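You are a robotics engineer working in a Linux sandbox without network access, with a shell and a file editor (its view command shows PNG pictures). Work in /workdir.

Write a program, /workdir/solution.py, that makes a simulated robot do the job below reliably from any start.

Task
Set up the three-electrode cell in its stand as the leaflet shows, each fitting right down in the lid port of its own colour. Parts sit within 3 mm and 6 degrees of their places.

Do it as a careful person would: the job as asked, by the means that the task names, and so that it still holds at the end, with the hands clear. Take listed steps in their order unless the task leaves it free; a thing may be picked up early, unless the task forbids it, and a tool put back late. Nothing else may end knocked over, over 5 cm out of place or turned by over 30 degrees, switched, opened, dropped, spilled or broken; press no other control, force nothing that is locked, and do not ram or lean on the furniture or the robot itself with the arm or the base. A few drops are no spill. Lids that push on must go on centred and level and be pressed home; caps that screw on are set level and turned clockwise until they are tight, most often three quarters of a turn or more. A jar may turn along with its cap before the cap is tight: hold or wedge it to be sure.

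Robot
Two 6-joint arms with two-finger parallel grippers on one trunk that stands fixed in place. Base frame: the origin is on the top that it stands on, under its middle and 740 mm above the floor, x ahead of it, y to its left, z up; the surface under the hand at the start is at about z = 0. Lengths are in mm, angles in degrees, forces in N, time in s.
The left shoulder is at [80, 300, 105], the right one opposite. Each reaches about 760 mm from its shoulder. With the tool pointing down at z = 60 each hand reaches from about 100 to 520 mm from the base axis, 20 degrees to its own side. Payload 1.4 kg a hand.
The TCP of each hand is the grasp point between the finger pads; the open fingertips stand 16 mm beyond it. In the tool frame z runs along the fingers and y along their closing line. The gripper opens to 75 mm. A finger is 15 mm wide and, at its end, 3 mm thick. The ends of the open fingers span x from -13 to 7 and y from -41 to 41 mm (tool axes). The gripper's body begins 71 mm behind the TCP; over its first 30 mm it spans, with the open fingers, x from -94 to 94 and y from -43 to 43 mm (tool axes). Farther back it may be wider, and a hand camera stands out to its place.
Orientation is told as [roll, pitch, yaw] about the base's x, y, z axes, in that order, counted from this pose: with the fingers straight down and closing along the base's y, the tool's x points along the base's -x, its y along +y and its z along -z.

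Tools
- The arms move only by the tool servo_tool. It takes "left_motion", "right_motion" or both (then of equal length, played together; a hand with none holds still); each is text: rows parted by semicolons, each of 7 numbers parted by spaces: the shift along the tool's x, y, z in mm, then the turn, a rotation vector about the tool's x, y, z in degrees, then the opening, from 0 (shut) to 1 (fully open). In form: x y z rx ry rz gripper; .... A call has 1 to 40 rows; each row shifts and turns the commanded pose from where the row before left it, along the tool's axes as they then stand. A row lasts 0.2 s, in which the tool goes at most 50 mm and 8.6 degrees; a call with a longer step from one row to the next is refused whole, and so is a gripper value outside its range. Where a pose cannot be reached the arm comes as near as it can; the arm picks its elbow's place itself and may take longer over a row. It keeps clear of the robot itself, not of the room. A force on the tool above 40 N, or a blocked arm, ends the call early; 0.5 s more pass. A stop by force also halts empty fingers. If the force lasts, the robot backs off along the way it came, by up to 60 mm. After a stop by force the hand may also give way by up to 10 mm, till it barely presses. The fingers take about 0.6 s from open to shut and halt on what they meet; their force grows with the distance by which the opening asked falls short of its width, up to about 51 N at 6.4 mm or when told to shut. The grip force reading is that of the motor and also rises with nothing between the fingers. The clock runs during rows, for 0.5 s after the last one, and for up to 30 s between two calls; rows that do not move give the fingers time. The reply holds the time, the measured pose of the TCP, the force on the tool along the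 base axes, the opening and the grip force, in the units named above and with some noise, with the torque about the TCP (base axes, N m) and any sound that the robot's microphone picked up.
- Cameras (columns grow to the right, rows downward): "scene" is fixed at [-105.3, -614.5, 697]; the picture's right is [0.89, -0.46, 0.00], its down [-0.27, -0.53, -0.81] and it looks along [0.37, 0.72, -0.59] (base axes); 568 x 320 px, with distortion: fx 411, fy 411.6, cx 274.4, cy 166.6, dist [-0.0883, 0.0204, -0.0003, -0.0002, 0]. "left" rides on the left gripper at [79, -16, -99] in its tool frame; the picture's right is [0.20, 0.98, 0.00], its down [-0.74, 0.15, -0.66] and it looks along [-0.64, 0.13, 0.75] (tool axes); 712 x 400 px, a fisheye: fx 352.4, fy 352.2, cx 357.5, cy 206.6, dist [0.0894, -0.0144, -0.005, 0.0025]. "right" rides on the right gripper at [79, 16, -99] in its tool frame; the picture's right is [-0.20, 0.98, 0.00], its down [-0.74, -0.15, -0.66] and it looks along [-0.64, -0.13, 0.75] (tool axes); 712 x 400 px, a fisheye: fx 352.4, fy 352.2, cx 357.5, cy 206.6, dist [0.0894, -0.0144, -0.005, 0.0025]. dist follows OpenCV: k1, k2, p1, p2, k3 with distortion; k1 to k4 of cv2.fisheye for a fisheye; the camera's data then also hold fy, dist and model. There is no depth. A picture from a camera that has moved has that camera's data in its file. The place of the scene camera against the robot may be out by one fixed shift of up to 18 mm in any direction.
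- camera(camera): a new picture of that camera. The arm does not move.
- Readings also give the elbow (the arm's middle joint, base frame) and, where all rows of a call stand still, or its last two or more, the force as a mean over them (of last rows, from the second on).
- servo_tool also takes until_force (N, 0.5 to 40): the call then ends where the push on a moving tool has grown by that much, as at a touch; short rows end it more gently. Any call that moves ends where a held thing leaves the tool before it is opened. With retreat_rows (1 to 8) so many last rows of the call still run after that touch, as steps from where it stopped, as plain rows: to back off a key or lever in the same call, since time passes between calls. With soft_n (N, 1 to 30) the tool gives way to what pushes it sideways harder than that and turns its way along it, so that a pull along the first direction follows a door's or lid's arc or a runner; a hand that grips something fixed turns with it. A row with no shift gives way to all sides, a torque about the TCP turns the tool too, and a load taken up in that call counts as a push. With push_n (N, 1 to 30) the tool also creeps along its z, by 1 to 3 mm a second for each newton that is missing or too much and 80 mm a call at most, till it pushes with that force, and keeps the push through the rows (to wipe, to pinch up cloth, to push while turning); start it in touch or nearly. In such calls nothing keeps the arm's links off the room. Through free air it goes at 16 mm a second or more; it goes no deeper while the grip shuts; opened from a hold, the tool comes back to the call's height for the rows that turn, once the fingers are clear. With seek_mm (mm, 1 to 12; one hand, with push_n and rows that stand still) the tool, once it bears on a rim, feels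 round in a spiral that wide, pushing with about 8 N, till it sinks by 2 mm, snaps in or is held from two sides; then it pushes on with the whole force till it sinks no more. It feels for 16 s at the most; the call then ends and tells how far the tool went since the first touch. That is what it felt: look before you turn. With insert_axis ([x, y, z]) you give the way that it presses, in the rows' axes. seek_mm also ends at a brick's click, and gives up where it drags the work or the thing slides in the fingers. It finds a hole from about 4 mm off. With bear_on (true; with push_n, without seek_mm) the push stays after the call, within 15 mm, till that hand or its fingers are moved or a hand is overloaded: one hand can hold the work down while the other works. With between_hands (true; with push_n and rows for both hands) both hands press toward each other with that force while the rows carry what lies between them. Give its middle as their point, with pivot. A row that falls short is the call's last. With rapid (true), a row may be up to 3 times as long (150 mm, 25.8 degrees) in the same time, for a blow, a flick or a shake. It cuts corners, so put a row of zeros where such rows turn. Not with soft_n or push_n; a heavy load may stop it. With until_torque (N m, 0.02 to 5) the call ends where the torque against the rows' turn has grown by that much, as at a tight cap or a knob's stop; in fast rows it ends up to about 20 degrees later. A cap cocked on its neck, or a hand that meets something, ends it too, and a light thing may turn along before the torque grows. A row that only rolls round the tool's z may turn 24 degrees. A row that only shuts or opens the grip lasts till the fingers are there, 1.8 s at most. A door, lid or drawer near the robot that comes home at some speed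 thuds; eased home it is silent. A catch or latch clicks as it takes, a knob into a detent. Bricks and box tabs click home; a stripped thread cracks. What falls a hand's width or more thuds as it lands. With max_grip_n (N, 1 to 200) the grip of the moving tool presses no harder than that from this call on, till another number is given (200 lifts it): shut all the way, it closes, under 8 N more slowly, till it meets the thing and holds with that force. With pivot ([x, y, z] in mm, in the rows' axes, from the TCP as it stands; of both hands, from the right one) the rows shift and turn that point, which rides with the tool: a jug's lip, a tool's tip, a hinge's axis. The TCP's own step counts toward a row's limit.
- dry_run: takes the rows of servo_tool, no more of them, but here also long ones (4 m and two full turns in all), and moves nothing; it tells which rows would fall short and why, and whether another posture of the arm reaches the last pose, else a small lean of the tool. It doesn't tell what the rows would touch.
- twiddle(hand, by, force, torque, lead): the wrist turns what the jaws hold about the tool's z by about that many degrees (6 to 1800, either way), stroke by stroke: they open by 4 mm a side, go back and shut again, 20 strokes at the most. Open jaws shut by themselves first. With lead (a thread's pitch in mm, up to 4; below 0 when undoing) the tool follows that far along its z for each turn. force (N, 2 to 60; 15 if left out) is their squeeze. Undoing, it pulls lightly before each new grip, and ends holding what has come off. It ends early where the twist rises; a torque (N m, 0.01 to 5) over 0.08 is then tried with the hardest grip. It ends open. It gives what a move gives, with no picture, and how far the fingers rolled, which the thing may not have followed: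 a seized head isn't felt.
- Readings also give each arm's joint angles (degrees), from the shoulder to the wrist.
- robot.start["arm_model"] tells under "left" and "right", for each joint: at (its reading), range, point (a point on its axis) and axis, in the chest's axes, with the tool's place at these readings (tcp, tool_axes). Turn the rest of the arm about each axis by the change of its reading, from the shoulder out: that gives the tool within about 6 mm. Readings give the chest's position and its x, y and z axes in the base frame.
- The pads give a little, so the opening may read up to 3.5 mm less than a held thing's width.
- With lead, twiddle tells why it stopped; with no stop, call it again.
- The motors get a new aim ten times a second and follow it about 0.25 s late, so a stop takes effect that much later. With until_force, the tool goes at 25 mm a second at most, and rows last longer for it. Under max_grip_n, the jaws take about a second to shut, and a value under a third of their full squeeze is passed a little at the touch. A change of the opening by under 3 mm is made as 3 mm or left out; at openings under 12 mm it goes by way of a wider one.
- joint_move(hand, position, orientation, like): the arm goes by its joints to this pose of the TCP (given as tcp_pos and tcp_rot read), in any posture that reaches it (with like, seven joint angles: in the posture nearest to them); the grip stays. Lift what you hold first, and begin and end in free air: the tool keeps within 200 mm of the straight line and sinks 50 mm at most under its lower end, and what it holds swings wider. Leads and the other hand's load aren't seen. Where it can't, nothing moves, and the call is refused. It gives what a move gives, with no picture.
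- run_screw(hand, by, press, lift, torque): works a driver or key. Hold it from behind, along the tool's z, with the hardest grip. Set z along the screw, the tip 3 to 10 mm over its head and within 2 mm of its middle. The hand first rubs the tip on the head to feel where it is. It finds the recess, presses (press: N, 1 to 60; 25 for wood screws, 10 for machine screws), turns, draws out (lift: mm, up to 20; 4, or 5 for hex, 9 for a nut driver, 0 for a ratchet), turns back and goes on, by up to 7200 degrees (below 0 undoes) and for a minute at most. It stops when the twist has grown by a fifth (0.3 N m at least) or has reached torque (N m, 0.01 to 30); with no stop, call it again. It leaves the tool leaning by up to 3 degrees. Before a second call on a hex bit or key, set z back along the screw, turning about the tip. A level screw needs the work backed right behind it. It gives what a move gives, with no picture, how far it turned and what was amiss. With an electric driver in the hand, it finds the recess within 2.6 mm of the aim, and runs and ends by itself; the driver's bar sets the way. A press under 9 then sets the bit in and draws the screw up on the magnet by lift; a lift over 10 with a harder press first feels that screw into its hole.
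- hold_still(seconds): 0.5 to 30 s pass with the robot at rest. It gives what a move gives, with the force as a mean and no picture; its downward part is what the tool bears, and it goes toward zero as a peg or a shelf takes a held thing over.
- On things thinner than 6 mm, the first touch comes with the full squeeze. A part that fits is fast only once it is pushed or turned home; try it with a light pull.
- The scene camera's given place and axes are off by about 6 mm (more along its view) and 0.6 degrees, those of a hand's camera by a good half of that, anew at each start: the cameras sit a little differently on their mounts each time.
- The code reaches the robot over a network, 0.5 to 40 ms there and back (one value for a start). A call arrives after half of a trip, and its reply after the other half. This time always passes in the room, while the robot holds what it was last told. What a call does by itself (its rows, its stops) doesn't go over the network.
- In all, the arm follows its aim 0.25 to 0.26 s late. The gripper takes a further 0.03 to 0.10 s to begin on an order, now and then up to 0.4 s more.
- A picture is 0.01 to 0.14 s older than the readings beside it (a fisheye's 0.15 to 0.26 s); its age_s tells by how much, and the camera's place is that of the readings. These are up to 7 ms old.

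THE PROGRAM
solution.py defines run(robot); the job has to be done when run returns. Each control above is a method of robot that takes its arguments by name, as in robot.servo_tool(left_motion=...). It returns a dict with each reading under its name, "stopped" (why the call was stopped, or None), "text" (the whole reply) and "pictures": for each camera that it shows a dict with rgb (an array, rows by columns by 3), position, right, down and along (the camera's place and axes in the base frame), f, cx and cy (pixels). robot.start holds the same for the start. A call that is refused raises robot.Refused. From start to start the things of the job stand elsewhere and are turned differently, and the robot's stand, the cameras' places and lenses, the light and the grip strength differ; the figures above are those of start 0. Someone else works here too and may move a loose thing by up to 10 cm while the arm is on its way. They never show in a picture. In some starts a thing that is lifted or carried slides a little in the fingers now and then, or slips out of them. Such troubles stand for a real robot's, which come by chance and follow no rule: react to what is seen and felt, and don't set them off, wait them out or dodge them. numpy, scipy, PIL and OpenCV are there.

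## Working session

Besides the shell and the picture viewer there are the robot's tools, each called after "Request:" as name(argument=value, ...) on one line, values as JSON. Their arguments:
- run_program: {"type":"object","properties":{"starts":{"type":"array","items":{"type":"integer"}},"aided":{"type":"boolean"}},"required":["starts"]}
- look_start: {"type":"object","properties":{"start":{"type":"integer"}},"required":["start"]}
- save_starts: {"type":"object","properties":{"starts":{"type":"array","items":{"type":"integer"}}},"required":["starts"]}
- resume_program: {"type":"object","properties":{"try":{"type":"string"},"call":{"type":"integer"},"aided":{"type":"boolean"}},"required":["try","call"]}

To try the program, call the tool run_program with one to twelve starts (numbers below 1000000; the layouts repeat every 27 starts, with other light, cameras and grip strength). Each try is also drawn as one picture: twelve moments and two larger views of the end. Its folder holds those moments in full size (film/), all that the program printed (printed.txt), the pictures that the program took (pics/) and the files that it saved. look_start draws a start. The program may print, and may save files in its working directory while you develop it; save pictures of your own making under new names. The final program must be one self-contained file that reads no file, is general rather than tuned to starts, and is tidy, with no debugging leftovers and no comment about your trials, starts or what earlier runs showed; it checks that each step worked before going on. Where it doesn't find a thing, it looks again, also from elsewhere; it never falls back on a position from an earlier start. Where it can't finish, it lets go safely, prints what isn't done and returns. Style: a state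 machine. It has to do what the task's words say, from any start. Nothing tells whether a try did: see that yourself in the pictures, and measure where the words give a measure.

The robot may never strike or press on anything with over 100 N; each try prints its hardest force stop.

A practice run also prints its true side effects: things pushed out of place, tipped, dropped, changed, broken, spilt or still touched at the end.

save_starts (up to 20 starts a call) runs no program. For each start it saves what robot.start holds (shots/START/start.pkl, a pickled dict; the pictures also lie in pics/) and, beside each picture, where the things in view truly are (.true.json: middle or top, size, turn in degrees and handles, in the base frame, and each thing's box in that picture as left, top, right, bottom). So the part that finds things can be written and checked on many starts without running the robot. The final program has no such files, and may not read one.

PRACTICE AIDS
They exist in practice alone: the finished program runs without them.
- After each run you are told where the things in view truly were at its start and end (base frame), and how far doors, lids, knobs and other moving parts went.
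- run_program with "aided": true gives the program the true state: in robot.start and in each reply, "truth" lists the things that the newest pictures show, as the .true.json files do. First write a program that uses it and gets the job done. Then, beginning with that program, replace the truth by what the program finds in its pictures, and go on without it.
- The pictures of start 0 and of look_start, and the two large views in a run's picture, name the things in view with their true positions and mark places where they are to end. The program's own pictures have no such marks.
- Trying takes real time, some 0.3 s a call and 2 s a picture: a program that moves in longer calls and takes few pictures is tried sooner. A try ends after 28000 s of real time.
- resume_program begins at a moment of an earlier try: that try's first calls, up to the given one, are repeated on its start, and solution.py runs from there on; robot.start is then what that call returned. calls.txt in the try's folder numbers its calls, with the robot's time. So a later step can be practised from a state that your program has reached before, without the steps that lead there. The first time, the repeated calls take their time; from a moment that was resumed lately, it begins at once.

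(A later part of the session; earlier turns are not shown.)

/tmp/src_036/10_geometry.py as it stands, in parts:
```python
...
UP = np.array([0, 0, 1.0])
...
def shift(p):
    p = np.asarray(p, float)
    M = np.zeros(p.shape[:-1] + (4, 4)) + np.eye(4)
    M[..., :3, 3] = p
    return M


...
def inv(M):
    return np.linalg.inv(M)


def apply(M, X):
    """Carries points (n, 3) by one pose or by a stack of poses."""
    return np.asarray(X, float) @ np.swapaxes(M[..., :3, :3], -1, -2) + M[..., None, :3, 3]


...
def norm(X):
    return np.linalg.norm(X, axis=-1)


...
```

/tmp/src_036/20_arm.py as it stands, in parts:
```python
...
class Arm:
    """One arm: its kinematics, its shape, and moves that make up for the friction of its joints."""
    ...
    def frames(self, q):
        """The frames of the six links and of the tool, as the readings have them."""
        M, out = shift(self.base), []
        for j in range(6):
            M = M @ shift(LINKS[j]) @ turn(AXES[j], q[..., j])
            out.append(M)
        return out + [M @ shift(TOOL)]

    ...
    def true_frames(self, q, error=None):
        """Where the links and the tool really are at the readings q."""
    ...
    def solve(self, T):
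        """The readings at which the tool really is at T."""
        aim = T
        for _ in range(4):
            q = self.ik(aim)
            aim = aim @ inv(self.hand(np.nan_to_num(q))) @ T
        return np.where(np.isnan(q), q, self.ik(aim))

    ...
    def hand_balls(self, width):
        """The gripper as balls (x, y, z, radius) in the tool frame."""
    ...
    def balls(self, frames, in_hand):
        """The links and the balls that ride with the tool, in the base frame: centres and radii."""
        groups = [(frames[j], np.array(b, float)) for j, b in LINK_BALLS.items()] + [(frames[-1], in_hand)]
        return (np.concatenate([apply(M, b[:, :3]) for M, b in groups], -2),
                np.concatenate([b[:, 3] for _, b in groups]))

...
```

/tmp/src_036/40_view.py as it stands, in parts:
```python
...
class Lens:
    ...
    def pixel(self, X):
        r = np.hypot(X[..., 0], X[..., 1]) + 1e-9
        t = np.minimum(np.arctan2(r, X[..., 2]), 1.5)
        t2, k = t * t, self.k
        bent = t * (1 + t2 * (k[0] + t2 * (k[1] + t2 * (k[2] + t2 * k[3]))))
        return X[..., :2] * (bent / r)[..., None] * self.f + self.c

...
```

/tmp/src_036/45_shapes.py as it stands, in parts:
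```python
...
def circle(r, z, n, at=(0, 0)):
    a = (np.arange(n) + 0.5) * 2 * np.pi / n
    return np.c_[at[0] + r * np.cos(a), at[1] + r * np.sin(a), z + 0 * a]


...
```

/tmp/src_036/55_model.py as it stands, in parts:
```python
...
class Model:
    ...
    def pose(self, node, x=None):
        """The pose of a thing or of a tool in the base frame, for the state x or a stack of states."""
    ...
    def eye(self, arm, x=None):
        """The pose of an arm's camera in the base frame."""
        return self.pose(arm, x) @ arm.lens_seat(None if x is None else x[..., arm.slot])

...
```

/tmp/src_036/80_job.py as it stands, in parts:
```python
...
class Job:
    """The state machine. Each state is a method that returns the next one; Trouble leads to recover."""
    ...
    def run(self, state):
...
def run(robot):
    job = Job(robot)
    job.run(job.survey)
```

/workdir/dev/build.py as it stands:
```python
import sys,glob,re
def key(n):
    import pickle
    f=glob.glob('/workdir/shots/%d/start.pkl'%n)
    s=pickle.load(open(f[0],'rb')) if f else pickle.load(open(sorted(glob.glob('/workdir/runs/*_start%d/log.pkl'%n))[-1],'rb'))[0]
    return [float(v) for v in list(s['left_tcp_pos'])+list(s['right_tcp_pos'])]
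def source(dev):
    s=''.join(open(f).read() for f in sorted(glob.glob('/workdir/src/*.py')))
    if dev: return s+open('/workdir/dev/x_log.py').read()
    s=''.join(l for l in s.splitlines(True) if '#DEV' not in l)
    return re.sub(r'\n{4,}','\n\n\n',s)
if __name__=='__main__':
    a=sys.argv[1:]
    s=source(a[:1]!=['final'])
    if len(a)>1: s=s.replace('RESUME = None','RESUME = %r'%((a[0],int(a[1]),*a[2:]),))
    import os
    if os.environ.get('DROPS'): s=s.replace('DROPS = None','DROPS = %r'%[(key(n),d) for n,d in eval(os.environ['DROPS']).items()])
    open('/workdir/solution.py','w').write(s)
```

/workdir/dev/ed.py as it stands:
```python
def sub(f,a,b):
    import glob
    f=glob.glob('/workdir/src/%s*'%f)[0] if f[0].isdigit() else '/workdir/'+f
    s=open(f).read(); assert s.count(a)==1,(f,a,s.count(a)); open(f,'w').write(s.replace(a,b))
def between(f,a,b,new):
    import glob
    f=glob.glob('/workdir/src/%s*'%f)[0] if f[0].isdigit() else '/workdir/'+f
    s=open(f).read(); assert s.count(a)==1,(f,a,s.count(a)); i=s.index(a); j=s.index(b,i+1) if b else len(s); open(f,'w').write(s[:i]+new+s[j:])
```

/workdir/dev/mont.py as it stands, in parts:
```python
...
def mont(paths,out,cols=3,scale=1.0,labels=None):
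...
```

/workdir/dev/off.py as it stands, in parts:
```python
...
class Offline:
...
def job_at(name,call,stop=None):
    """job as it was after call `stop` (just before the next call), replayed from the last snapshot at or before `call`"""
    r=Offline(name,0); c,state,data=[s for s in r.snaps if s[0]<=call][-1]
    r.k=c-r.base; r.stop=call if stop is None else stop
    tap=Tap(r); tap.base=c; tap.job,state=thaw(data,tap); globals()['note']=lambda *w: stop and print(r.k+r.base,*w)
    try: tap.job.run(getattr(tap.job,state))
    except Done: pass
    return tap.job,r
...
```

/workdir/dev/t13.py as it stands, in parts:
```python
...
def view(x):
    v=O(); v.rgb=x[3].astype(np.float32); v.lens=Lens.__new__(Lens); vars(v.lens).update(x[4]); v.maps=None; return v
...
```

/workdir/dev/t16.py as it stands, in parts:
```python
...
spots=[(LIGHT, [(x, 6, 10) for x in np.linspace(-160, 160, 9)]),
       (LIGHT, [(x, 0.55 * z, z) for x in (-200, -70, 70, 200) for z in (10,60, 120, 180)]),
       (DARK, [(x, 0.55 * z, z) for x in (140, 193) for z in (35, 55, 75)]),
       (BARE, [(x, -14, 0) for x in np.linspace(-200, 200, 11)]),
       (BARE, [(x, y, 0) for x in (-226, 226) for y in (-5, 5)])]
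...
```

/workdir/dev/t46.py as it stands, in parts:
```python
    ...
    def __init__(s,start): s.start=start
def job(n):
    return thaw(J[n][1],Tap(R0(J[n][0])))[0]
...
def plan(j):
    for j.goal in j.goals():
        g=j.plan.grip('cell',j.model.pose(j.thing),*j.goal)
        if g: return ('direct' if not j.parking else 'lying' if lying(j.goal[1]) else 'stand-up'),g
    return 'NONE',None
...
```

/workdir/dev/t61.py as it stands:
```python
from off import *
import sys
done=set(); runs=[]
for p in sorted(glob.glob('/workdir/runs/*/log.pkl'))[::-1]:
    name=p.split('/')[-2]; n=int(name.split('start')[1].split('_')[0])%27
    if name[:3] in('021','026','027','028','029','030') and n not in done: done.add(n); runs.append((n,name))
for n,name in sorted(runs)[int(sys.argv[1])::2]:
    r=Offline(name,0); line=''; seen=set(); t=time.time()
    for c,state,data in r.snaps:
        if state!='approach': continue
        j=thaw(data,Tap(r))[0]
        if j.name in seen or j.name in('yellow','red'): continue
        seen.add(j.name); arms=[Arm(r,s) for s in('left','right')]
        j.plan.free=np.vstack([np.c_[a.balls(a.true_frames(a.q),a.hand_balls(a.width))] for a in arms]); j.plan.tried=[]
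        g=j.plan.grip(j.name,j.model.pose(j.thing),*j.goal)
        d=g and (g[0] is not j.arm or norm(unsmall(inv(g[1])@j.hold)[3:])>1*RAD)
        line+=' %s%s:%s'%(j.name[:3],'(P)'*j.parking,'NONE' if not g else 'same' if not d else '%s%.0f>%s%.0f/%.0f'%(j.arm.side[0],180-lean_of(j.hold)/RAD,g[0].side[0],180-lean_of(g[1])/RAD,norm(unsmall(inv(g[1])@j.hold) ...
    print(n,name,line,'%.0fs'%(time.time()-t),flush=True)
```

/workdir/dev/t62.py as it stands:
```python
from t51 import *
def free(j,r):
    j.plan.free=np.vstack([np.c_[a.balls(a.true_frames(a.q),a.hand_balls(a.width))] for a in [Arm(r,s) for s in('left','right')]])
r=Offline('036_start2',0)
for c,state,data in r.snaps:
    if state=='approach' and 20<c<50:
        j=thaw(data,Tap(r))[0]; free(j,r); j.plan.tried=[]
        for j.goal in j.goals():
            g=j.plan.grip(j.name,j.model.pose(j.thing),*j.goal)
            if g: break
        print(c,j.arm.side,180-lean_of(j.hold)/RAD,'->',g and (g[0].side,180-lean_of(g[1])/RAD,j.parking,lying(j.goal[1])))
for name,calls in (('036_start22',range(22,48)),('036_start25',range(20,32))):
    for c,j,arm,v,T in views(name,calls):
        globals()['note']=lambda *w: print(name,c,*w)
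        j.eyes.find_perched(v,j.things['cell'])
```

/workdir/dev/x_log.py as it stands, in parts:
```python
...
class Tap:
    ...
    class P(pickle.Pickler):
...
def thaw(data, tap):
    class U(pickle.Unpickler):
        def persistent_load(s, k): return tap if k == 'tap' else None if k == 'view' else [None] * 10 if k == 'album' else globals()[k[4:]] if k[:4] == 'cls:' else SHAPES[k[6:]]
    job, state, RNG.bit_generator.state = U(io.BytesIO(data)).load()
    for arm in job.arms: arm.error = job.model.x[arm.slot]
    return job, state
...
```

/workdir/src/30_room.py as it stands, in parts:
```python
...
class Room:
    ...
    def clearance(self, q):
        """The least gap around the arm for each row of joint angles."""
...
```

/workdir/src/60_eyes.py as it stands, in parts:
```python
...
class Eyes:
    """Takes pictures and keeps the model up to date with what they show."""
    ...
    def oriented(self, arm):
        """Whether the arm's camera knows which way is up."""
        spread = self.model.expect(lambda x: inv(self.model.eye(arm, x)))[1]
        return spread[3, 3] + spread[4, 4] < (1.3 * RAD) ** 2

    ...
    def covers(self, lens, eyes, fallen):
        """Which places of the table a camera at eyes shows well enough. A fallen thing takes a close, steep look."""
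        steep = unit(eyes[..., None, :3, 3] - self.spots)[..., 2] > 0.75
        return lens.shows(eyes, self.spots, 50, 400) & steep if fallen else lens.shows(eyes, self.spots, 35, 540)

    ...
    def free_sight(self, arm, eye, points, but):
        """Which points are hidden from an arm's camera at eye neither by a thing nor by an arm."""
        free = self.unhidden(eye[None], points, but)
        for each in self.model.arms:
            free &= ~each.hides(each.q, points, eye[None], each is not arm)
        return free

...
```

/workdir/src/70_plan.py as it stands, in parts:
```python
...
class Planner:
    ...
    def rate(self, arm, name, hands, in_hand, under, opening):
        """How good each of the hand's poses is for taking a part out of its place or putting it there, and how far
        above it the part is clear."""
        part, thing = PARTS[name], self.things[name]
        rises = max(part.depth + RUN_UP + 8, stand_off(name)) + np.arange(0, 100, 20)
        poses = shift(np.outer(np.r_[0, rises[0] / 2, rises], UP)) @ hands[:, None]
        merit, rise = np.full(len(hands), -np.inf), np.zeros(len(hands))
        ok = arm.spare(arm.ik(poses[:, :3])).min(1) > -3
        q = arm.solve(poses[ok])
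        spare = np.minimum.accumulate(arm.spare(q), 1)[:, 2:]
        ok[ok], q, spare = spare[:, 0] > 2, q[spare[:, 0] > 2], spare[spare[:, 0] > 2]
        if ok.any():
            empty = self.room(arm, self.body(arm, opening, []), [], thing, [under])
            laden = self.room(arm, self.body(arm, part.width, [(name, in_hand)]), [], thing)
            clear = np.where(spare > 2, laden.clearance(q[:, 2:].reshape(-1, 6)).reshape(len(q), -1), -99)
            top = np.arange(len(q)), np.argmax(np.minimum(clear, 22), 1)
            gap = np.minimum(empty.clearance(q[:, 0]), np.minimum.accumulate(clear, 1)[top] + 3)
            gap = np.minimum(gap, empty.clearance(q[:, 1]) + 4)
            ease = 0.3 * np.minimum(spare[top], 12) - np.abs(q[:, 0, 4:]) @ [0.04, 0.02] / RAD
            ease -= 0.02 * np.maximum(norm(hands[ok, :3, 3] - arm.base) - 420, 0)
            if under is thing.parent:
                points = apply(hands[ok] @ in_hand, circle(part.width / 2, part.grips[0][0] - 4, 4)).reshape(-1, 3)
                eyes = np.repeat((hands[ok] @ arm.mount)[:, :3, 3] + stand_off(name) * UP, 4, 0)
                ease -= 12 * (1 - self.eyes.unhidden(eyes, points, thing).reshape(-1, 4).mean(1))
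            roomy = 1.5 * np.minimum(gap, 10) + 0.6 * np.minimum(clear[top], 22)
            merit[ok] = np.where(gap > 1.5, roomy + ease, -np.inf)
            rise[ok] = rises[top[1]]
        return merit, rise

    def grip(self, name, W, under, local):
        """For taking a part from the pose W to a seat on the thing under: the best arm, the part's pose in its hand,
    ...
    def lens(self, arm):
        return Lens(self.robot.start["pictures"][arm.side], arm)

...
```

```bash
cd /workdir/dev; python3 - <<'E'
from ed import *
sub('70','''            gap = np.minimum(empty.clearance(q[:, 0]), np.minimum.accumulate(clear, 1)[top] + 3)
            gap = np.minimum(gap, empty.clearance(q[:, 1]) + 4)
''','''            gap = np.min([empty.clearance(q[:, 0]), empty.clearance(q[:, 1]),
                          np.minimum.accumulate(clear, 1)[top] + 3], 0)
''')
E
timeout 200 python3 t62.py 2>&1 | head -3 | cut -c1-220; for i in 0 1; do OMP_NUM_THREADS=1 timeout 300 python3 t61.py $i > /tmp/t61_$i.txt 2>&1 & done; wait; cat /tmp/t61_?.txt | sort -n | grep -v "cel:same lid:same bla:same blu:same gre:same"; sed -i "s/^def job(n):/def job(n):\n    j=thaw(J[n][1],Tap(R0(J[n][0])))[0]; j.plan.free=np.vstack([np.c_[a.balls(a.true_frames(a.q),a.hand_balls(a.width))] for a in [Arm(R0(J[n][0]),s) for s in('left','right')]]); return j/" t46.py; for i in 0 1; do OMP_NUM_THREADS=1 timeout 250 python3 t46.py $i > /tmp/t46_$i.txt 2>&1 & done; wait; cat /tmp/t46_?.txt | grep -o "direct\|lying\|stand-up\|NONE" | sort | uniq -c; grep -h NONE /tmp/t46_?.txt
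```

```text
24 left 96.99999999999996 -> ('left', np.float64(96.99999999999996), True, np.True_)
39 left 60.99999999999997 -> ('left', np.float64(60.99999999999997), False, np.False_)
46 left 54.0 -> ('left', np.float64(59.999999999999986), False, np.False_)
2 029_start3026  cel:l20>l20/8 lid:same bla:same blu:same gre:same 0s
4 021_start2002  cel:r20>r20/4 lid:r20>r20/1 bla:same blu:r20>r20/2 gre:r36>r36/3 1s
5 021_start2003  cel:r20>r20/2 lid:r20>r20/2 bla:same blu:r28>r28/3 gre:r52>r52/4 0s
7 021_start1006  cel:r20>r20/4 lid:r28>r28/5 bla:same blu:r28>r28/3 gre:r44>r44/2 1s
17 027_start2015  cel:same lid:same bla:same blu:same 0s
      1 NONE
     64 direct
     20 lying
      4 stand-up
9 [ 95. 407.] -139 NONE None 50s
```

```bash
cd /workdir/dev; cat > t64.py <<'E'
from t51 import *
r=Offline('036_start2',0)
for c,state,data in r.snaps:
    if state=='approach' and 35<c<55:
        j=thaw(data,Tap(r))[0]; j.plan.tried=[]
        j.plan.free=np.vstack([np.c_[a.balls(a.true_frames(a.q),a.hand_balls(a.width))] for a in [Arm(r,s) for s in('left','right')]])
        arm,hold,h,rise=j.plan.grip(j.name,j.model.pose(j.thing),*j.goal)
        G=j.model.pose(j.thing)@inv(hold); q=arm.solve(shift(np.outer([0,15,31,46,62,82,102],UP))@G); F=arm.frames(q)
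        print(c,state,h,rise,norm((F[-1]@arm.mount-F[1])[:,:3,3]).round(),(F[-1]@arm.mount)[:,2,3].round())
E
python3 t64.py
```

```text
39 approach 35 102.0 [ 92.  87.  84.  84.  87.  94. 105.] [ 65.  80.  96. 111. 127. 147. 167.]
46 approach 35 102.0 [ 89.  84.  82.  82.  86.  94. 105.] [ 68.  83.  99. 114. 130. 150. 170.]
```

```bash
cd /workdir; grep -h "LET GO" runs/036_start2/notes.txt | cut -c1-80; DROPS="{22:[('cell','carry',9),('end','cell','x')],25:[('cell','carry',8),('end','cell','x')],2:[('cell','carry',10),('end','cell','x')],1:[('cell','carry',8),('end','cell','x')],3:[('cell','carry',7),('end','cell','x')],26:[('cell','carry',9),('end','cell','x')],28:[('lid','carry',9),('end','lid','x')],30:[('lid','carry',7),('end','lid','x')],20:[('lid','carry',10),('end','lid','x')],23:[('lid','carry',11),('end','lid','x')],6:[('lid','carry',8),('end','lid','x')],18:[('lid','carry',10),('end','lid','x')]}" python3 dev/build.py && python3 -m py_compile solution.py && echo built
```

```text
15    LET GO ('cell', 'carry', 9) of 18 [236.8, 179.0, 117.0] [([289.0, 288.0, 2
built
```

```bash
cd /workdir; DROPS="{22:[('cell','carry',9),('end','cell','x')],25:[('cell','carry',8),('end','cell','x')],2:[('cell','carry',9),('end','cell','x')],1:[('cell','carry',8),('end','cell','x')],3:[('cell','carry',7),('end','cell','x')],26:[('cell','carry',9),('end','cell','x')],28:[('lid','carry',9),('end','lid','x')],30:[('lid','carry',7),('end','lid','x')],20:[('lid','carry',10),('end','lid','x')],23:[('lid','carry',11),('end','lid','x')],6:[('lid','carry',8),('end','lid','x')],18:[('lid','carry',10),('end','lid','x')]}" python3 dev/build.py && python3 -m py_compile solution.py && echo built
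```

```text
built
```

Request:
run_program(starts=[22,25,2,1,3,26,28,30,20,23,6,18], aided=true)

```text
start 22: the program ran to its end; ended at 119 s after 51 calls; force stops 0; side effects: none; picture: runs/037_start22/film.png
truly, at the start (base frame, mm): cell stand middle [313.0, 234.0, 18.0], turned -145.0 degrees; glass cell middle [554.0, 248.0, 35.0], turned -27.0 degrees; cell lid middle [499.0, 337.0, 10.0], turned 105.0 degrees; port stopper middle [339.0, 81.0, 77.0], turned -130.0 degrees; gas tube middle [287.0, 20.0, 66.0], turned -130.0 degrees; counter electrode middle [390.0, 142.0, 73.0], turned -130.0 degrees; reference electrode middle [313.0, 50.0, 80.0], turned -130.0 degrees; working electrode middle [364.0, 111.0, 87.0], turned -130.0 degrees; cap middle [283.0, -368.0, 129.0], turned -125.0 degrees; lab bottle middle [283.0, -368.0, 68.0], turned -125.0 degrees; electrode holder middle [339.0, 81.0, 39.0], turned -130.0 degrees; leaflet middle [564.0, 20.0, 133.0], turned -137.0 degrees; conical flask middle [198.0, -453.0, 73.0], turned -135.0 degrees
truly, at the end (base frame, mm): cell stand middle [313.0, 234.0, 18.0], turned -145.0 degrees; glass cell middle [313.0, 234.0, 50.0], turned -33.0 degrees; cell lid middle [499.0, 337.0, 10.0], turned 105.0 degrees; port stopper middle [339.0, 81.0, 77.0], turned -130.0 degrees; gas tube middle [287.0, 20.0, 66.0], turned -130.0 degrees; counter electrode middle [390.0, 142.0, 73.0], turned -130.0 degrees; reference electrode middle [313.0, 50.0, 80.0], turned -130.0 degrees; working electrode middle [364.0, 111.0, 87.0], turned -130.0 degrees; electrode holder middle [339.0, 81.0, 39.0], turned -130.0 degrees; leaflet middle [564.0, 20.0, 133.0], turned -137.0 degrees
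   LET GO ('cell', 'carry', 9) of 17 [320.7, 231.2, 131.7] [([379.0, 229.0, 50.0], 0)]
Setback: the left arm stopped short (test: let go).
todo ['lid', 'black', 'yellow', 'red', 'blue', 'green'] calls 50 pics 16 real 221 cpu 15 MB 721 {'ser': 154, 'cam': 46}

start 25: the program ran to its end; ended at 130 s after 53 calls; force stops 0; side effects: none; picture: runs/037_start25/film.png
truly, at the start (base frame, mm): cell stand middle [259.0, -272.0, 18.0], turned -8.0 degrees; glass cell middle [315.0, -137.0, 35.0], turned -44.0 degrees; cell lid middle [53.0, -116.0, 10.0], turned -51.0 degrees; counter electrode middle [241.0, -419.0, 73.0], turned -122.0 degrees; reference electrode middle [178.0, -521.0, 80.0], turned -122.0 degrees; working electrode middle [220.0, -453.0, 87.0], turned -122.0 degrees; leaflet middle [540.0, -270.0, 133.0], turned -78.0 degrees; box of nitrile gloves middle [610.0, 250.0, 33.0], turned -86.0 degrees; electrode holder middle [199.0, -487.0, 39.0], turned -122.0 degrees
truly, at the end (base frame, mm): cell stand middle [259.0, -272.0, 18.0], turned -8.0 degrees; glass cell middle [259.0, -272.0, 50.0], turned -111.0 degrees; cell lid middle [53.0, -116.0, 10.0], turned -51.0 degrees; port stopper middle [199.0, -487.0, 77.0], turned -122.0 degrees; gas tube middle [156.0, -555.0, 66.0], turned -122.0 degrees; counter electrode middle [241.0, -419.0, 73.0], turned -122.0 degrees; reference electrode middle [178.0, -521.0, 80.0], turned -122.0 degrees; working electrode middle [220.0, -453.0, 87.0], turned -122.0 degrees; electrode holder middle [199.0, -487.0, 39.0], turned -122.0 degrees; leaflet middle [540.0, -270.0, 133.0], turned -78.0 degrees
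   LET GO ('cell', 'carry', 8) of 13 [259.7, -273.3, 124.5] [([250.0, -282.0, 57.0], 56)]
Setback: the right arm stopped short (test: let go).
todo ['lid', 'black', 'yellow', 'red', 'blue', 'green'] calls 52 pics 18 real 250 cpu 23 MB 716 {'ser': 173, 'cam': 47}

start 2: the program ran to its end; ended at 123 s after 51 calls; force stops 0; side effects: none; picture: runs/037_start2/film.png
truly, at the start (base frame, mm): cell stand middle [230.0, 159.0, 18.0], turned 130.0 degrees; glass cell middle [234.0, 329.0, 35.0], turned -68.0 degrees; cell lid middle [366.0, 405.0, 10.0], turned -14.0 degrees; port stopper middle [143.0, -88.0, 77.0], turned -71.0 degrees; gas tube middle [169.0, -164.0, 66.0], turned -71.0 degrees; counter electrode middle [117.0, -13.0, 73.0], turned -71.0 degrees; reference electrode middle [156.0, -126.0, 80.0], turned -71.0 degrees; working electrode middle [130.0, -51.0, 87.0], turned -71.0 degrees; cap middle [610.0, -310.0, 129.0], turned -80.0 degrees; lab bottle middle [610.0, -310.0, 68.0], turned -80.0 degrees; leaflet middle [560.0, 115.0, 133.0], turned -96.0 degrees; conical flask middle [610.0, -430.0, 73.0], turned -90.0 degrees; electrode holder middle [143.0, -88.0, 39.0], turned -71.0 degrees; box of nitrile gloves middle [610.0, 650.0, 33.0], turned -86.0 degrees
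truly, at the end (base frame, mm): cell stand middle [230.0, 159.0, 18.0], turned 130.0 degrees; glass cell middle [230.0, 159.0, 50.0], turned -109.0 degrees; cell lid middle [366.0, 405.0, 10.0], turned -14.0 degrees; port stopper middle [143.0, -88.0, 77.0], turned -71.0 degrees; gas tube middle [169.0, -164.0, 66.0], turned -71.0 degrees; counter electrode middle [117.0, -13.0, 73.0], turned -71.0 degrees; reference electrode middle [156.0, -126.0, 80.0], turned -71.0 degrees; working electrode middle [130.0, -51.0, 87.0], turned -71.0 degrees; leaflet middle [560.0, 115.0, 133.0], turned -96.0 degrees; electrode holder middle [143.0, -88.0, 39.0], turned -71.0 degrees
   LET GO ('cell', 'carry', 9) of 17 [232.8, 169.1, 119.2] [([231.0, 166.0, 69.0], 20)]
Setback: the left arm stopped short (test: let go).
todo ['lid', 'black', 'yellow', 'red', 'blue', 'green'] calls 50 pics 16 real 236 cpu 20 MB 728 {'ser': 165, 'cam': 45}

start 1: the program ran to its end; ended at 158 s after 67 calls; force stops 0; side effects: none; picture: runs/037_start1/film.png
truly, at the start (base frame, mm): cell stand middle [353.0, 225.0, 18.0], turned 118.0 degrees; glass cell middle [501.0, 261.0, 35.0], turned -131.0 degrees; cell lid middle [511.0, 386.0, 10.0], turned 138.0 degrees; gas tube middle [146.0, 14.0, 66.0], turned -152.0 degrees; counter electrode middle [288.0, 88.0, 73.0], turned -152.0 degrees; reference electrode middle [181.0, 32.0, 80.0], turned -152.0 degrees; working electrode middle [252.0, 70.0, 87.0], turned -152.0 degrees; cap middle [283.0, -368.0, 129.0], turned -125.0 degrees; lab bottle middle [283.0, -368.0, 68.0], turned -125.0 degrees; conical flask middle [198.0, -453.0, 73.0], turned -135.0 degrees; leaflet middle [614.0, 62.0, 133.0], turned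 -149.0 degrees; electrode holder middle [217.0, 51.0, 39.0], turned -152.0 degrees
truly, at the end (base frame, mm): cell stand middle [353.0, 225.0, 18.0], turned 118.0 degrees; glass cell middle [353.0, 226.0, 50.0], turned -95.0 degrees; cell lid middle [511.0, 386.0, 10.0], turned 138.0 degrees; port stopper middle [217.0, 51.0, 77.0], turned -152.0 degrees; gas tube middle [146.0, 14.0, 66.0], turned -152.0 degrees; counter electrode middle [288.0, 88.0, 73.0], turned -152.0 degrees; reference electrode middle [181.0, 32.0, 80.0], turned -152.0 degrees; working electrode middle [252.0, 70.0, 87.0], turned -152.0 degrees; electrode holder middle [217.0, 51.0, 39.0], turned -152.0 degrees; leaflet middle [614.0, 62.0, 133.0], turned -149.0 degrees
   LET GO ('cell', 'carry', 8) of 13 [352.2, 227.9, 122.6] [([344.0, 216.0, 57.0], 57)]
Setback: the left arm stopped short (test: let go).
Setback: the cell is not where it was.
todo ['lid', 'black', 'yellow', 'red', 'blue', 'green'] calls 66 pics 25 real 308 cpu 26 MB 642 {'ser': 200, 'cam': 73}

start 3: the program ran to its end; ended at 418 s after 139 calls; force stops 0; side effects: none; picture: runs/037_start3/film.png
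truly, at the start (base frame, mm): cell stand middle [285.0, 345.0, 18.0], turned 163.0 degrees; glass cell middle [410.0, 265.0, 35.0], turned -128.0 degrees; cell lid middle [456.0, 440.0, 10.0], turned -57.0 degrees; reference electrode middle [127.0, 142.0, 80.0], turned -142.0 degrees; working electrode middle [190.0, 191.0, 87.0], turned -142.0 degrees; cap middle [283.0, -368.0, 129.0], turned -125.0 degrees; lab bottle middle [283.0, -368.0, 68.0], turned -125.0 degrees; leaflet middle [563.0, 140.0, 133.0], turned -131.0 degrees; electrode holder middle [159.0, 166.0, 39.0], turned -142.0 degrees; conical flask middle [198.0, -453.0, 73.0], turned -135.0 degrees
truly, at the end (base frame, mm): cell stand middle [285.0, 345.0, 18.0], turned 163.0 degrees; glass cell middle [284.0, 346.0, 50.0], turned -115.0 degrees; cell lid middle [456.0, 440.0, 10.0], turned -57.0 degrees; counter electrode middle [222.0, 216.0, 73.0], turned -142.0 degrees; reference electrode middle [127.0, 142.0, 80.0], turned -142.0 degrees; working electrode middle [190.0, 191.0, 87.0], turned -142.0 degrees; electrode holder middle [159.0, 166.0, 39.0], turned -142.0 degrees; leaflet middle [563.0, 140.0, 133.0], turned -131.0 degrees
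Setback: the rack is not to be found.
   LET GO ('cell', 'carry', 7) of 13 [286.2, 348.1, 125.5] [([314.0, 334.0, 70.0], 0)]
Setback: the left arm stopped short (test: let go).
Setback: the cell is not where it was.
Setback: the cell is not to be found.
todo ['lid', 'black', 'yellow', 'red', 'blue', 'green'] calls 138 pics 60 real 728 cpu 132 MB 670 {'ser': 446, 'cam': 130}

start 26: the program ran to its end; ended at 366 s after 133 calls; force stops 0; side effects: none; picture: runs/037_start26/film.png
truly, at the start (base frame, mm): cell stand middle [333.0, 274.0, 18.0], turned -62.0 degrees; glass cell middle [483.0, 372.0, 35.0], turned -45.0 degrees; cell lid middle [433.0, 492.0, 10.0], turned 56.0 degrees; gas tube middle [129.0, 20.0, 66.0], turned -132.0 degrees; counter electrode middle [236.0, 138.0, 73.0], turned -132.0 degrees; reference electrode middle [156.0, 50.0, 80.0], turned -132.0 degrees; working electrode middle [210.0, 109.0, 87.0], turned -132.0 degrees; cap middle [318.0, -332.0, 129.0], turned -126.0 degrees; lab bottle middle [318.0, -332.0, 68.0], turned -126.0 degrees; conical flask middle [233.0, -417.0, 73.0], turned -135.0 degrees; leaflet middle [648.0, 110.0, 133.0], turned -120.0 degrees; electrode holder middle [183.0, 79.0, 39.0], turned -132.0 degrees
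truly, at the end (base frame, mm): cell stand middle [333.0, 274.0, 18.0], turned -62.0 degrees; glass cell middle [333.0, 273.0, 50.0], turned 52.0 degrees; cell lid middle [433.0, 492.0, 10.0], turned 56.0 degrees; counter electrode middle [236.0, 138.0, 73.0], turned -132.0 degrees; working electrode middle [210.0, 109.0, 87.0], turned -132.0 degrees; electrode holder middle [183.0, 79.0, 39.0], turned -132.0 degrees; leaflet middle [648.0, 110.0, 133.0], turned -120.0 degrees
Setback: the lid is not to be found.
   LET GO ('cell', 'carry', 9) of 14 [332.6, 275.8, 121.4] [([321.0, 270.0, 57.0], 60)]
Setback: the left arm stopped short (test: let go).
Setback: the cell is not where it was.
Setback: the cell does not show in the jaws.
todo ['lid', 'black', 'yellow', 'red', 'blue', 'green'] calls 132 pics 50 real 625 cpu 81 MB 694 {'ser': 416, 'cam': 115}

start 28: the program ran to its end; ended at 208 s after 97 calls; force stops 0; side effects: none; picture: runs/037_start28/film.png
truly, at the start (base frame, mm): cell stand middle [353.0, 225.0, 18.0], turned 118.0 degrees; glass cell middle [501.0, 261.0, 35.0], turned -131.0 degrees; cell lid middle [511.0, 386.0, 10.0], turned 138.0 degrees; port stopper middle [217.0, 51.0, 77.0], turned -152.0 degrees; gas tube middle [146.0, 14.0, 66.0], turned -152.0 degrees; counter electrode middle [288.0, 88.0, 73.0], turned -152.0 degrees; reference electrode middle [181.0, 32.0, 80.0], turned -152.0 degrees; working electrode middle [252.0, 70.0, 87.0], turned -152.0 degrees; cap middle [283.0, -368.0, 129.0], turned -125.0 degrees; lab bottle middle [283.0, -368.0, 68.0], turned -125.0 degrees; conical flask middle [198.0, -453.0, 73.0], turned -135.0 degrees; leaflet middle [614.0, 62.0, 133.0], turned -149.0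 degrees; electrode holder middle [217.0, 51.0, 39.0], turned -152.0 degrees
truly, at the end (base frame, mm): cell stand middle [353.0, 225.0, 18.0], turned 118.0 degrees; glass cell middle [354.0, 225.0, 50.0], turned -140.0 degrees; cell lid middle [353.0, 225.0, 85.0], turned 119.0 degrees; port stopper middle [217.0, 51.0, 77.0], turned -152.0 degrees; gas tube middle [146.0, 14.0, 66.0], turned -152.0 degrees; counter electrode middle [288.0, 88.0, 73.0], turned -152.0 degrees; reference electrode middle [181.0, 32.0, 80.0], turned -152.0 degrees; working electrode middle [252.0, 70.0, 87.0], turned -152.0 degrees; electrode holder middle [217.0, 51.0, 39.0], turned -152.0 degrees; leaflet middle [614.0, 62.0, 133.0], turned -149.0 degrees; cap middle [283.0, -368.0, 129.0], turned -125.0 degrees; lab bottle middle [283.0, -368.0, 68.0], turned -125.0 degrees
   LET GO ('lid', 'carry', 9) of 17 [358.5, 228.2, 146.3] [([441.0, 282.0, 10.0], 0)]
   TEXT 62 ['heard: thud']
Setback: the left arm stopped short (test: let go).
Setback: the lid is not where it was.
todo ['black', 'yellow', 'red', 'blue', 'green'] calls 96 pics 34 real 380 cpu 24 MB 627 {'ser': 263, 'cam': 86}

start 30: the program ran to its end; ended at 311 s after 137 calls; force stops 0; side effects: none; picture: runs/037_start30/film.png
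truly, at the start (base frame, mm): cell stand middle [285.0, 345.0, 18.0], turned 163.0 degrees; glass cell middle [410.0, 265.0, 35.0], turned -128.0 degrees; cell lid middle [456.0, 440.0, 10.0], turned -57.0 degrees; gas tube middle [96.0, 117.0, 66.0], turned -142.0 degrees; reference electrode middle [127.0, 142.0, 80.0], turned -142.0 degrees; working electrode middle [190.0, 191.0, 87.0], turned -142.0 degrees; cap middle [283.0, -368.0, 129.0], turned -125.0 degrees; lab bottle middle [283.0, -368.0, 68.0], turned -125.0 degrees; leaflet middle [563.0, 140.0, 133.0], turned -131.0 degrees; electrode holder middle [159.0, 166.0, 39.0], turned -142.0 degrees; conical flask middle [198.0, -453.0, 73.0], turned -135.0 degrees
truly, at the end (base frame, mm): cell stand middle [285.0, 345.0, 18.0], turned 163.0 degrees; glass cell middle [285.0, 345.0, 50.0], turned -97.0 degrees; cell lid middle [391.0, 369.0, 17.0], turned -96.0 degrees; gas tube middle [96.0, 117.0, 66.0], turned -142.0 degrees; counter electrode middle [222.0, 216.0, 73.0], turned -142.0 degrees; reference electrode middle [127.0, 142.0, 80.0], turned -142.0 degrees; working electrode middle [190.0, 191.0, 87.0], turned -142.0 degrees; cap middle [283.0, -368.0, 129.0], turned -125.0 degrees; lab bottle middle [283.0, -368.0, 68.0], turned -125.0 degrees; conical flask middle [198.0, -453.0, 73.0], turned -135.0 degrees; electrode holder middle [159.0, 166.0, 39.0], turned -142.0 degrees; leaflet middle [563.0, 140.0, 133.0], turned -131.0 degrees
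   LET GO ('lid', 'carry', 7) of 26 [364.4, 377.5, 126.2] [([391.0, 369.0, 17.0], 19)]
Setback: the left arm stopped short (test: let go).
Setback: the lid is not where it was.
Setback: the lid is not where it was.
Setback: the lid is not where it was.
Setback: the lid is not where it was.
Setback: the lid is not where it was.
Setback: the lid is not where it was.
Setback: the lid is not where it was.
Setback: the lid is not where it was.
Setback: the lid is not where it was.
Setback: the lid is not where it was.
Setback: the lid is not where it was.
Not done: lid, black, yellow, red, blue, green.
todo ['lid', 'black', 'yellow', 'red', 'blue', 'green'] calls 136 pics 50 real 515 cpu 42 MB 646 {'ser': 347, 'cam': 113}

start 20: the program ran to its end; ended at 198 s after 87 calls; force stops 0; side effects: none; picture: runs/037_start20/film.png
truly, at the start (base frame, mm): cell stand middle [256.0, 186.0, 18.0], turned -44.0 degrees; glass cell middle [346.0, 370.0, 35.0], turned -42.0 degrees; cell lid middle [201.0, 390.0, 10.0], turned 143.0 degrees; port stopper middle [276.0, -178.0, 77.0], turned -54.0 degrees; gas tube middle [323.0, -243.0, 66.0], turned -54.0 degrees; counter electrode middle [230.0, -113.0, 73.0], turned -54.0 degrees; reference electrode middle [300.0, -211.0, 80.0], turned -54.0 degrees; working electrode middle [253.0, -146.0, 87.0], turned -54.0 degrees; leaflet middle [565.0, 210.0, 133.0], turned -94.0 degrees; electrode holder middle [276.0, -178.0, 39.0], turned -54.0 degrees; cap middle [660.0, -360.0, 129.0], turned -80.0 degrees; lab bottle middle [660.0, -360.0, 68.0], turned -80.0 degrees; conical flask middle [660.0, -480.0, 73.0], turned -90.0 degrees; box of nitrile gloves middle [660.0, 600.0, 33.0], turned -86.0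 degrees
truly, at the end (base frame, mm): cell stand middle [256.0, 186.0, 18.0], turned -44.0 degrees; glass cell middle [255.0, 185.0, 50.0], turned -98.0 degrees; cell lid middle [255.0, 186.0, 85.0], turned -44.0 degrees; port stopper middle [276.0, -178.0, 77.0], turned -54.0 degrees; gas tube middle [323.0, -243.0, 66.0], turned -54.0 degrees; counter electrode middle [230.0, -113.0, 73.0], turned -54.0 degrees; reference electrode middle [300.0, -211.0, 80.0], turned -54.0 degrees; working electrode middle [253.0, -146.0, 87.0], turned -54.0 degrees; electrode holder middle [276.0, -178.0, 39.0], turned -54.0 degrees; leaflet middle [565.0, 210.0, 133.0], turned -94.0 degrees; cap middle [660.0, -360.0, 129.0], turned -80.0 degrees; lab bottle middle [660.0, -360.0, 68.0], turned -80.0 degrees
   LET GO ('lid', 'carry', 10) of 35 [254.8, 296.9, 113.3] [([245.0, 302.0, 12.0], 6)]
Setback: the left arm stopped short (test: let go).
Setback: the lid is not where it was.
todo ['black', 'yellow', 'red', 'blue', 'green'] calls 86 pics 31 real 390 cpu 33 MB 689 {'ser': 271, 'cam': 72}

start 23: the program ran to its end; ended at 398 s after 168 calls; force stops 0; side effects: none; picture: runs/037_start23/film.png
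truly, at the start (base frame, mm): cell stand middle [250.0, -259.0, 18.0], turned -103.0 degrees; glass cell middle [356.0, -127.0, 35.0], turned 70.0 degrees; cell lid middle [290.0, -25.0, 10.0], turned 177.0 degrees; reference electrode middle [149.0, -529.0, 80.0], turned -86.0 degrees; working electrode middle [144.0, -450.0, 87.0], turned -86.0 degrees; leaflet middle [516.0, -312.0, 133.0], turned -90.0 degrees; box of nitrile gloves middle [610.0, 250.0, 33.0], turned -86.0 degrees; electrode holder middle [146.0, -490.0, 39.0], turned -86.0 degrees
truly, at the end (base frame, mm): cell stand middle [250.0, -259.0, 18.0], turned -103.0 degrees; glass cell middle [250.0, -258.0, 50.0], turned 26.0 degrees; cell lid middle [234.0, -163.0, 18.0], turned 149.0 degrees; port stopper middle [146.0, -490.0, 77.0], turned -86.0 degrees; gas tube middle [152.0, -569.0, 66.0], turned -86.0 degrees; counter electrode middle [141.0, -410.0, 73.0], turned -86.0 degrees; reference electrode middle [149.0, -529.0, 80.0], turned -86.0 degrees; working electrode middle [144.0, -450.0, 87.0], turned -86.0 degrees; electrode holder middle [146.0, -490.0, 39.0], turned -86.0 degrees; leaflet middle [516.0, -312.0, 133.0], turned -90.0 degrees; box of nitrile gloves middle [610.0, 250.0, 33.0], turned -86.0 degrees
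   LET GO ('lid', 'carry', 11) of 19 [252.6, -254.4, 147.3] [([234.0, -163.0, 18.0], 22)]
Setback: the right arm stopped short (test: let go).
Setback: the lid is not where it was.
Setback: the lid is not to be found.
Setback: the lid is not where it was.
Setback: the lid is not where it was.
Setback: the lid is not where it was.
Setback: the lid is not where it was.
Setback: the lid is not where it was.
Setback: the lid is not where it was.
Not done: lid, black, yellow, red, blue, green.
todo ['lid', 'black', 'yellow', 'red', 'blue', 'green'] calls 167 pics 67 real 667 cpu 65 MB 641 {'ser': 445, 'cam': 140}

start 6: the program ran to its end; ended at 194 s after 86 calls; force stops 0; side effects: none; picture: runs/037_start6/film.png
truly, at the start (base frame, mm): cell stand middle [303.0, -306.0, 18.0], turned 170.0 degrees; glass cell middle [159.0, -112.0, 35.0], turned -131.0 degrees; cell lid middle [333.0, -32.0, 10.0], turned 141.0 degrees; port stopper middle [242.0, -563.0, 77.0], turned -128.0 degrees; gas tube middle [193.0, -626.0, 66.0], turned -128.0 degrees; counter electrode middle [292.0, -500.0, 73.0], turned -128.0 degrees; reference electrode middle [217.0, -594.0, 80.0], turned -128.0 degrees; working electrode middle [267.0, -531.0, 87.0], turned -128.0 degrees; leaflet middle [533.0, -415.0, 133.0], turned -99.0 degrees; box of nitrile gloves middle [660.0, 200.0, 33.0], turned -86.0 degrees; electrode holder middle [242.0, -563.0, 39.0], turned -128.0 degrees
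truly, at the end (base frame, mm): cell stand middle [303.0, -306.0, 18.0], turned 170.0 degrees; glass cell middle [304.0, -307.0, 50.0], turned 169.0 degrees; cell lid middle [304.0, -307.0, 85.0], turned 170.0 degrees; port stopper middle [242.0, -563.0, 77.0], turned -128.0 degrees; gas tube middle [193.0, -626.0, 66.0], turned -128.0 degrees; counter electrode middle [292.0, -500.0, 73.0], turned -128.0 degrees; reference electrode middle [217.0, -594.0, 80.0], turned -128.0 degrees; working electrode middle [267.0, -531.0, 87.0], turned -128.0 degrees; leaflet middle [533.0, -415.0, 133.0], turned -99.0 degrees; electrode holder middle [242.0, -563.0, 39.0], turned -128.0 degrees
   LET GO ('lid', 'carry', 8) of 19 [327.9, -245.0, 132.1] [([306.0, -167.0, 10.0], 0)]
Setback: the right arm stopped short (test: let go).
Setback: the lid is not where it was.
todo ['black', 'yellow', 'red', 'blue', 'green'] calls 85 pics 31 real 372 cpu 26 MB 672 {'ser': 258, 'cam': 78}

start 18: the program ran to its end; ended at 411 s after 147 calls; force stops 0; side effects: none; picture: runs/037_start18/film.png
truly, at the start (base frame, mm): cell stand middle [234.0, -291.0, 18.0], turned 174.0 degrees; glass cell middle [341.0, -166.0, 35.0], turned -8.0 degrees; cell lid middle [229.0, -108.0, 10.0], turned 123.0 degrees; gas tube middle [223.0, -613.0, 66.0], turned -111.0 degrees; counter electrode middle [280.0, -464.0, 73.0], turned -111.0 degrees; reference electrode middle [237.0, -576.0, 80.0], turned -111.0 degrees; working electrode middle [266.0, -501.0, 87.0], turned -111.0 degrees; leaflet middle [569.0, -203.0, 133.0], turned -72.0 degrees; box of nitrile gloves middle [660.0, 200.0, 33.0], turned -86.0 degrees; electrode holder middle [251.0, -538.0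, 39.0], turned -111.0 degrees
truly, at the end (base frame, mm): cell stand middle [234.0, -291.0, 18.0], turned 174.0 degrees; glass cell middle [234.0, -291.0, 50.0], turned -69.0 degrees; cell lid middle [289.0, -197.0, 10.0], turned 163.0 degrees; port stopper middle [251.0, -538.0, 77.0], turned -111.0 degrees; gas tube middle [223.0, -613.0, 66.0], turned -111.0 degrees; counter electrode middle [280.0, -464.0, 73.0], turned -111.0 degrees; reference electrode middle [237.0, -576.0, 80.0], turned -111.0 degrees; working electrode middle [266.0, -501.0, 87.0], turned -111.0 degrees; electrode holder middle [251.0, -538.0, 39.0], turned -111.0 degrees; leaflet middle [569.0, -203.0, 133.0], turned -72.0 degrees
   LET GO ('lid', 'carry', 10) of 19 [241.8, -271.0, 140.7] [([289.0, -197.0, 10.0], 180)]
Setback: the right arm stopped short (test: let go).
Setback: the lid is not where it was.
Setback: the lid is not to be found.
Setback: the lid is not to be found.
Setback: the lid is not to be found.
Not done: lid, black, yellow, red, blue, green.
todo ['lid', 'black', 'yellow', 'red', 'blue', 'green'] calls 146 pics 60 real 681 cpu 83 MB 669 {'ser': 458, 'cam': 125}
```

```bash
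cd /workdir; for n in 3 26; do echo == $n; awk '/-- grasp/{exit} {print}' runs/037_start$n/notes.txt | cut -c1-110; done; for r in 030_start3 031_start3 026_start2024 027_start2026 037_start30 037_start1 037_start28 037_start22; do echo "$r: $(grep -m1 -- '-- choose' runs/$r/notes.txt)"; done
```

```text
== 3
0 -- survey None
4    look l sta+ cel+
6    look r sta-
8    look l sta+ cel+
10    look r 
12    look r sta+ cel+
14    look r 
16    look r 
18    look l 
20    look l sta+ lid+
22    look r 
24    look r sta+
26    look r 
28    look l 
30    look l 
32    look r 
34    look r sta+ cel-
36    look r 
38    look l sta+ cel+
38 Setback: the rack is not to be found.
38 -- recover None
38 -- survey None
42    look l sta+ cel+
44    look r sta- gre+ blu+ bla+ yel+ rac+
44 -- choose None
44 left tilt 20 rise 62
44 -- approach cell
46    look l lid+
48    look l lid+ cel+
== 26
0 -- survey None
4    look l sta+ gre+ blu+ red+ bla+ yel+ rac+ cel+
6    look r sta+ gre+ blu+ red+ bla+ yel+ rac+
8    look l sta+ cel+
10    look r 
12    look l sta+ cel+
14    look r 
16    look r 
18    look r sta+ gre+ blu+ red+ bla+ rac+
20    look r 
22    look l 
24    look r sta+ gre+ blu+ red+ bla+ yel+ rac+
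26    look r 
28    look l cel+
30    look r 
32    look r 
34    look l sta+ cel+
36    look r 
38    look l blu+ yel+ rac+
38 Setback: the lid is not to be found.
38 -- recover None
38 -- survey None
42    look l sta+ gre+ blu+ red+ bla+ yel+ rac+
44    look r sta+ gre+ blu+ red+ bla+ yel+ rac+
46    look l sta+ cel+
48    look r 
50    look l lid+
50 -- choose None
50 left tilt 20 rise 62
50 -- approach cell
52    look l 
54    look l lid+ cel+
030_start3: 14 -- choose None
031_start3: 22 -- choose None
026_start2024: 8 -- choose None
027_start2026: 18 -- choose None
037_start30: 6 -- choose None
037_start1: 22 -- choose None
037_start28: 18 -- choose None
037_start22: 8 -- choose None
```

```bash
cd /workdir/dev; cat > t65.py <<'E'
from off import *
import sys
name,what,x,y,stop=sys.argv[1],sys.argv[2],float(sys.argv[3]),float(sys.argv[4]),int(sys.argv[5])
look=Eyes.look; ims=[]; labs=[]
def spy(self,arm):
    k=np.argmin(norm(self.spots-[x,y,20])); w0=self.unseen[what][k]
    seen=look(self,arm); eye=self.model.eye(arm); P=apply(inv(eye),[(x,y,20)]); uv=self.view.lens.pixel(P)[0]
    cov=self.covers(self.view.lens,eye,False)
    print(self.robot.robot.k,arm.side[0],'or',self.oriented(arm),'uv',uv.round(),'d %.0f'%norm(P[0]),'w %.3f>%.3f'%(w0,self.unseen[what][k]),'covered',cov.sum(),self.spots[cov].mean(0).round()[:2] if cov.any() else '','free',self.free_sight(arm,eye[:3,3],np.array([[x,y,20.]]),self.things[what])[0],list(seen))
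    if 0<uv[0]<712 and 0<uv[1]<400 and P[0,2]>0:
        im=np.uint8(self.view.rgb).copy(); cv2.circle(im,tuple(int(v) for v in uv),40,(255,0,255),1); ims.append(im); labs.append(str(self.robot.robot.k)+arm.side[0])
    return seen
Eyes.look=spy
import builtins
j,r=job_at(name,0,None) if 0 else (None,None)
r=Offline(name,0,stop); tap=Tap(r); j=Job(tap); tap.job=j; globals()['note']=lambda *w:None
try: j.run(j.survey)
except Done: pass
mont(ims[:6],'/tmp/m.png',2,1,labs[:6])
E
python3 t65.py 037_start26 lid 433 492 50
```

```text
-- survey None
4 l or True uv [735. 100.] d 493 w 1.000>1.000 covered 113 [340.  90.] free True ['stand', 'green', 'blue', 'red', 'black', 'yellow', 'rack', 'cell']
6 r or True uv [598. 259.] d 827 w 1.000>1.000 covered 125 [ 350. -108.] free True ['stand', 'green', 'blue', 'red', 'black', 'yellow', 'rack']
8 l or True uv [436. 169.] d 441 w 1.000>0.200 covered 105 [412. 371.] free True ['stand', 'cell']
10 r or True uv [890.   3.] d 871 w 0.200>0.200 covered 106 [ 391. -363.] free True []
12 l or True uv [278. 137.] d 403 w 0.200>0.040 covered 88 [326. 412.] free True ['stand', 'cell']
14 r or True uv [ 318. -392.] d 684 w 0.040>0.040 covered 87 [ 313. -308.] free True []
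16 r or False uv [481. 775.] d 1011 w 0.040>0.040 covered 63 [ 294. -557.] free True []
18 r or True uv [499. 174.] d 664 w 0.040>0.040 covered 66 [268. 150.] free True ['stand', 'green', 'blue', 'red', 'black', 'rack']
20 r or True uv [244. 759.] d 903 w 0.040>0.040 covered 98 [ 336. -514.] free False []
22 l or True uv [486. -37.] d 346 w 0.040>0.040 covered 54 [217. 540.] free True []
24 r or True uv [368. 261.] d 796 w 0.040>0.040 covered 90 [324.  51.] free True ['stand', 'green', 'blue', 'red', 'black', 'yellow', 'rack']
26 r or True uv [676. 261.] d 669 w 0.040>0.040 covered 61 [146. 190.] free True []
28 l or True uv [296. 100.] d 371 w 0.040>0.008 covered 88 [304. 516.] free True ['cell']
30 r or True uv [ 590. -200.] d 704 w 0.008>0.008 covered 82 [ 337. -140.] free True []
32 r or True uv [ 219. -377.] d 795 w 0.008>0.008 covered 88 [ 326. -365.] free True []
34 l or True uv [580.  88.] d 403 w 0.008>0.002 covered 109 [472. 259.] free True ['stand', 'cell']
36 r or True uv [-105. -175.] d 834 w 0.002>0.002 covered 58 [ 188. -507.] free True []
38 l or True uv [525. 439.] d 796 w 0.002>0.002 covered 105 [233. -99.] free True ['blue', 'yellow', 'rack']
Setback: the lid is not to be found.
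-- recover None
-- survey None
42 l or True uv [733.  92.] d 492 w 0.002>0.002 covered 112 [340.  88.] free True ['stand', 'green', 'blue', 'red', 'black', 'yellow', 'rack']
44 r or True uv [608. 254.] d 828 w 0.002>0.002 covered 120 [ 348. -119.] free True ['stand', 'green', 'blue', 'red', 'black', 'yellow', 'rack']
46 l or True uv [442. 171.] d 439 w 0.002>0.000 covered 109 [413. 368.] free True ['stand', 'cell']
48 r or True uv [886.   5.] d 873 w 0.000>0.000 covered 106 [ 395. -370.] free True []
50 l or True uv [405. 183.] d 380 w 0.000>0.000 covered 84 [330. 501.] free True ['lid']
-- choose None
left tilt 20 rise 62
-- approach cell
```

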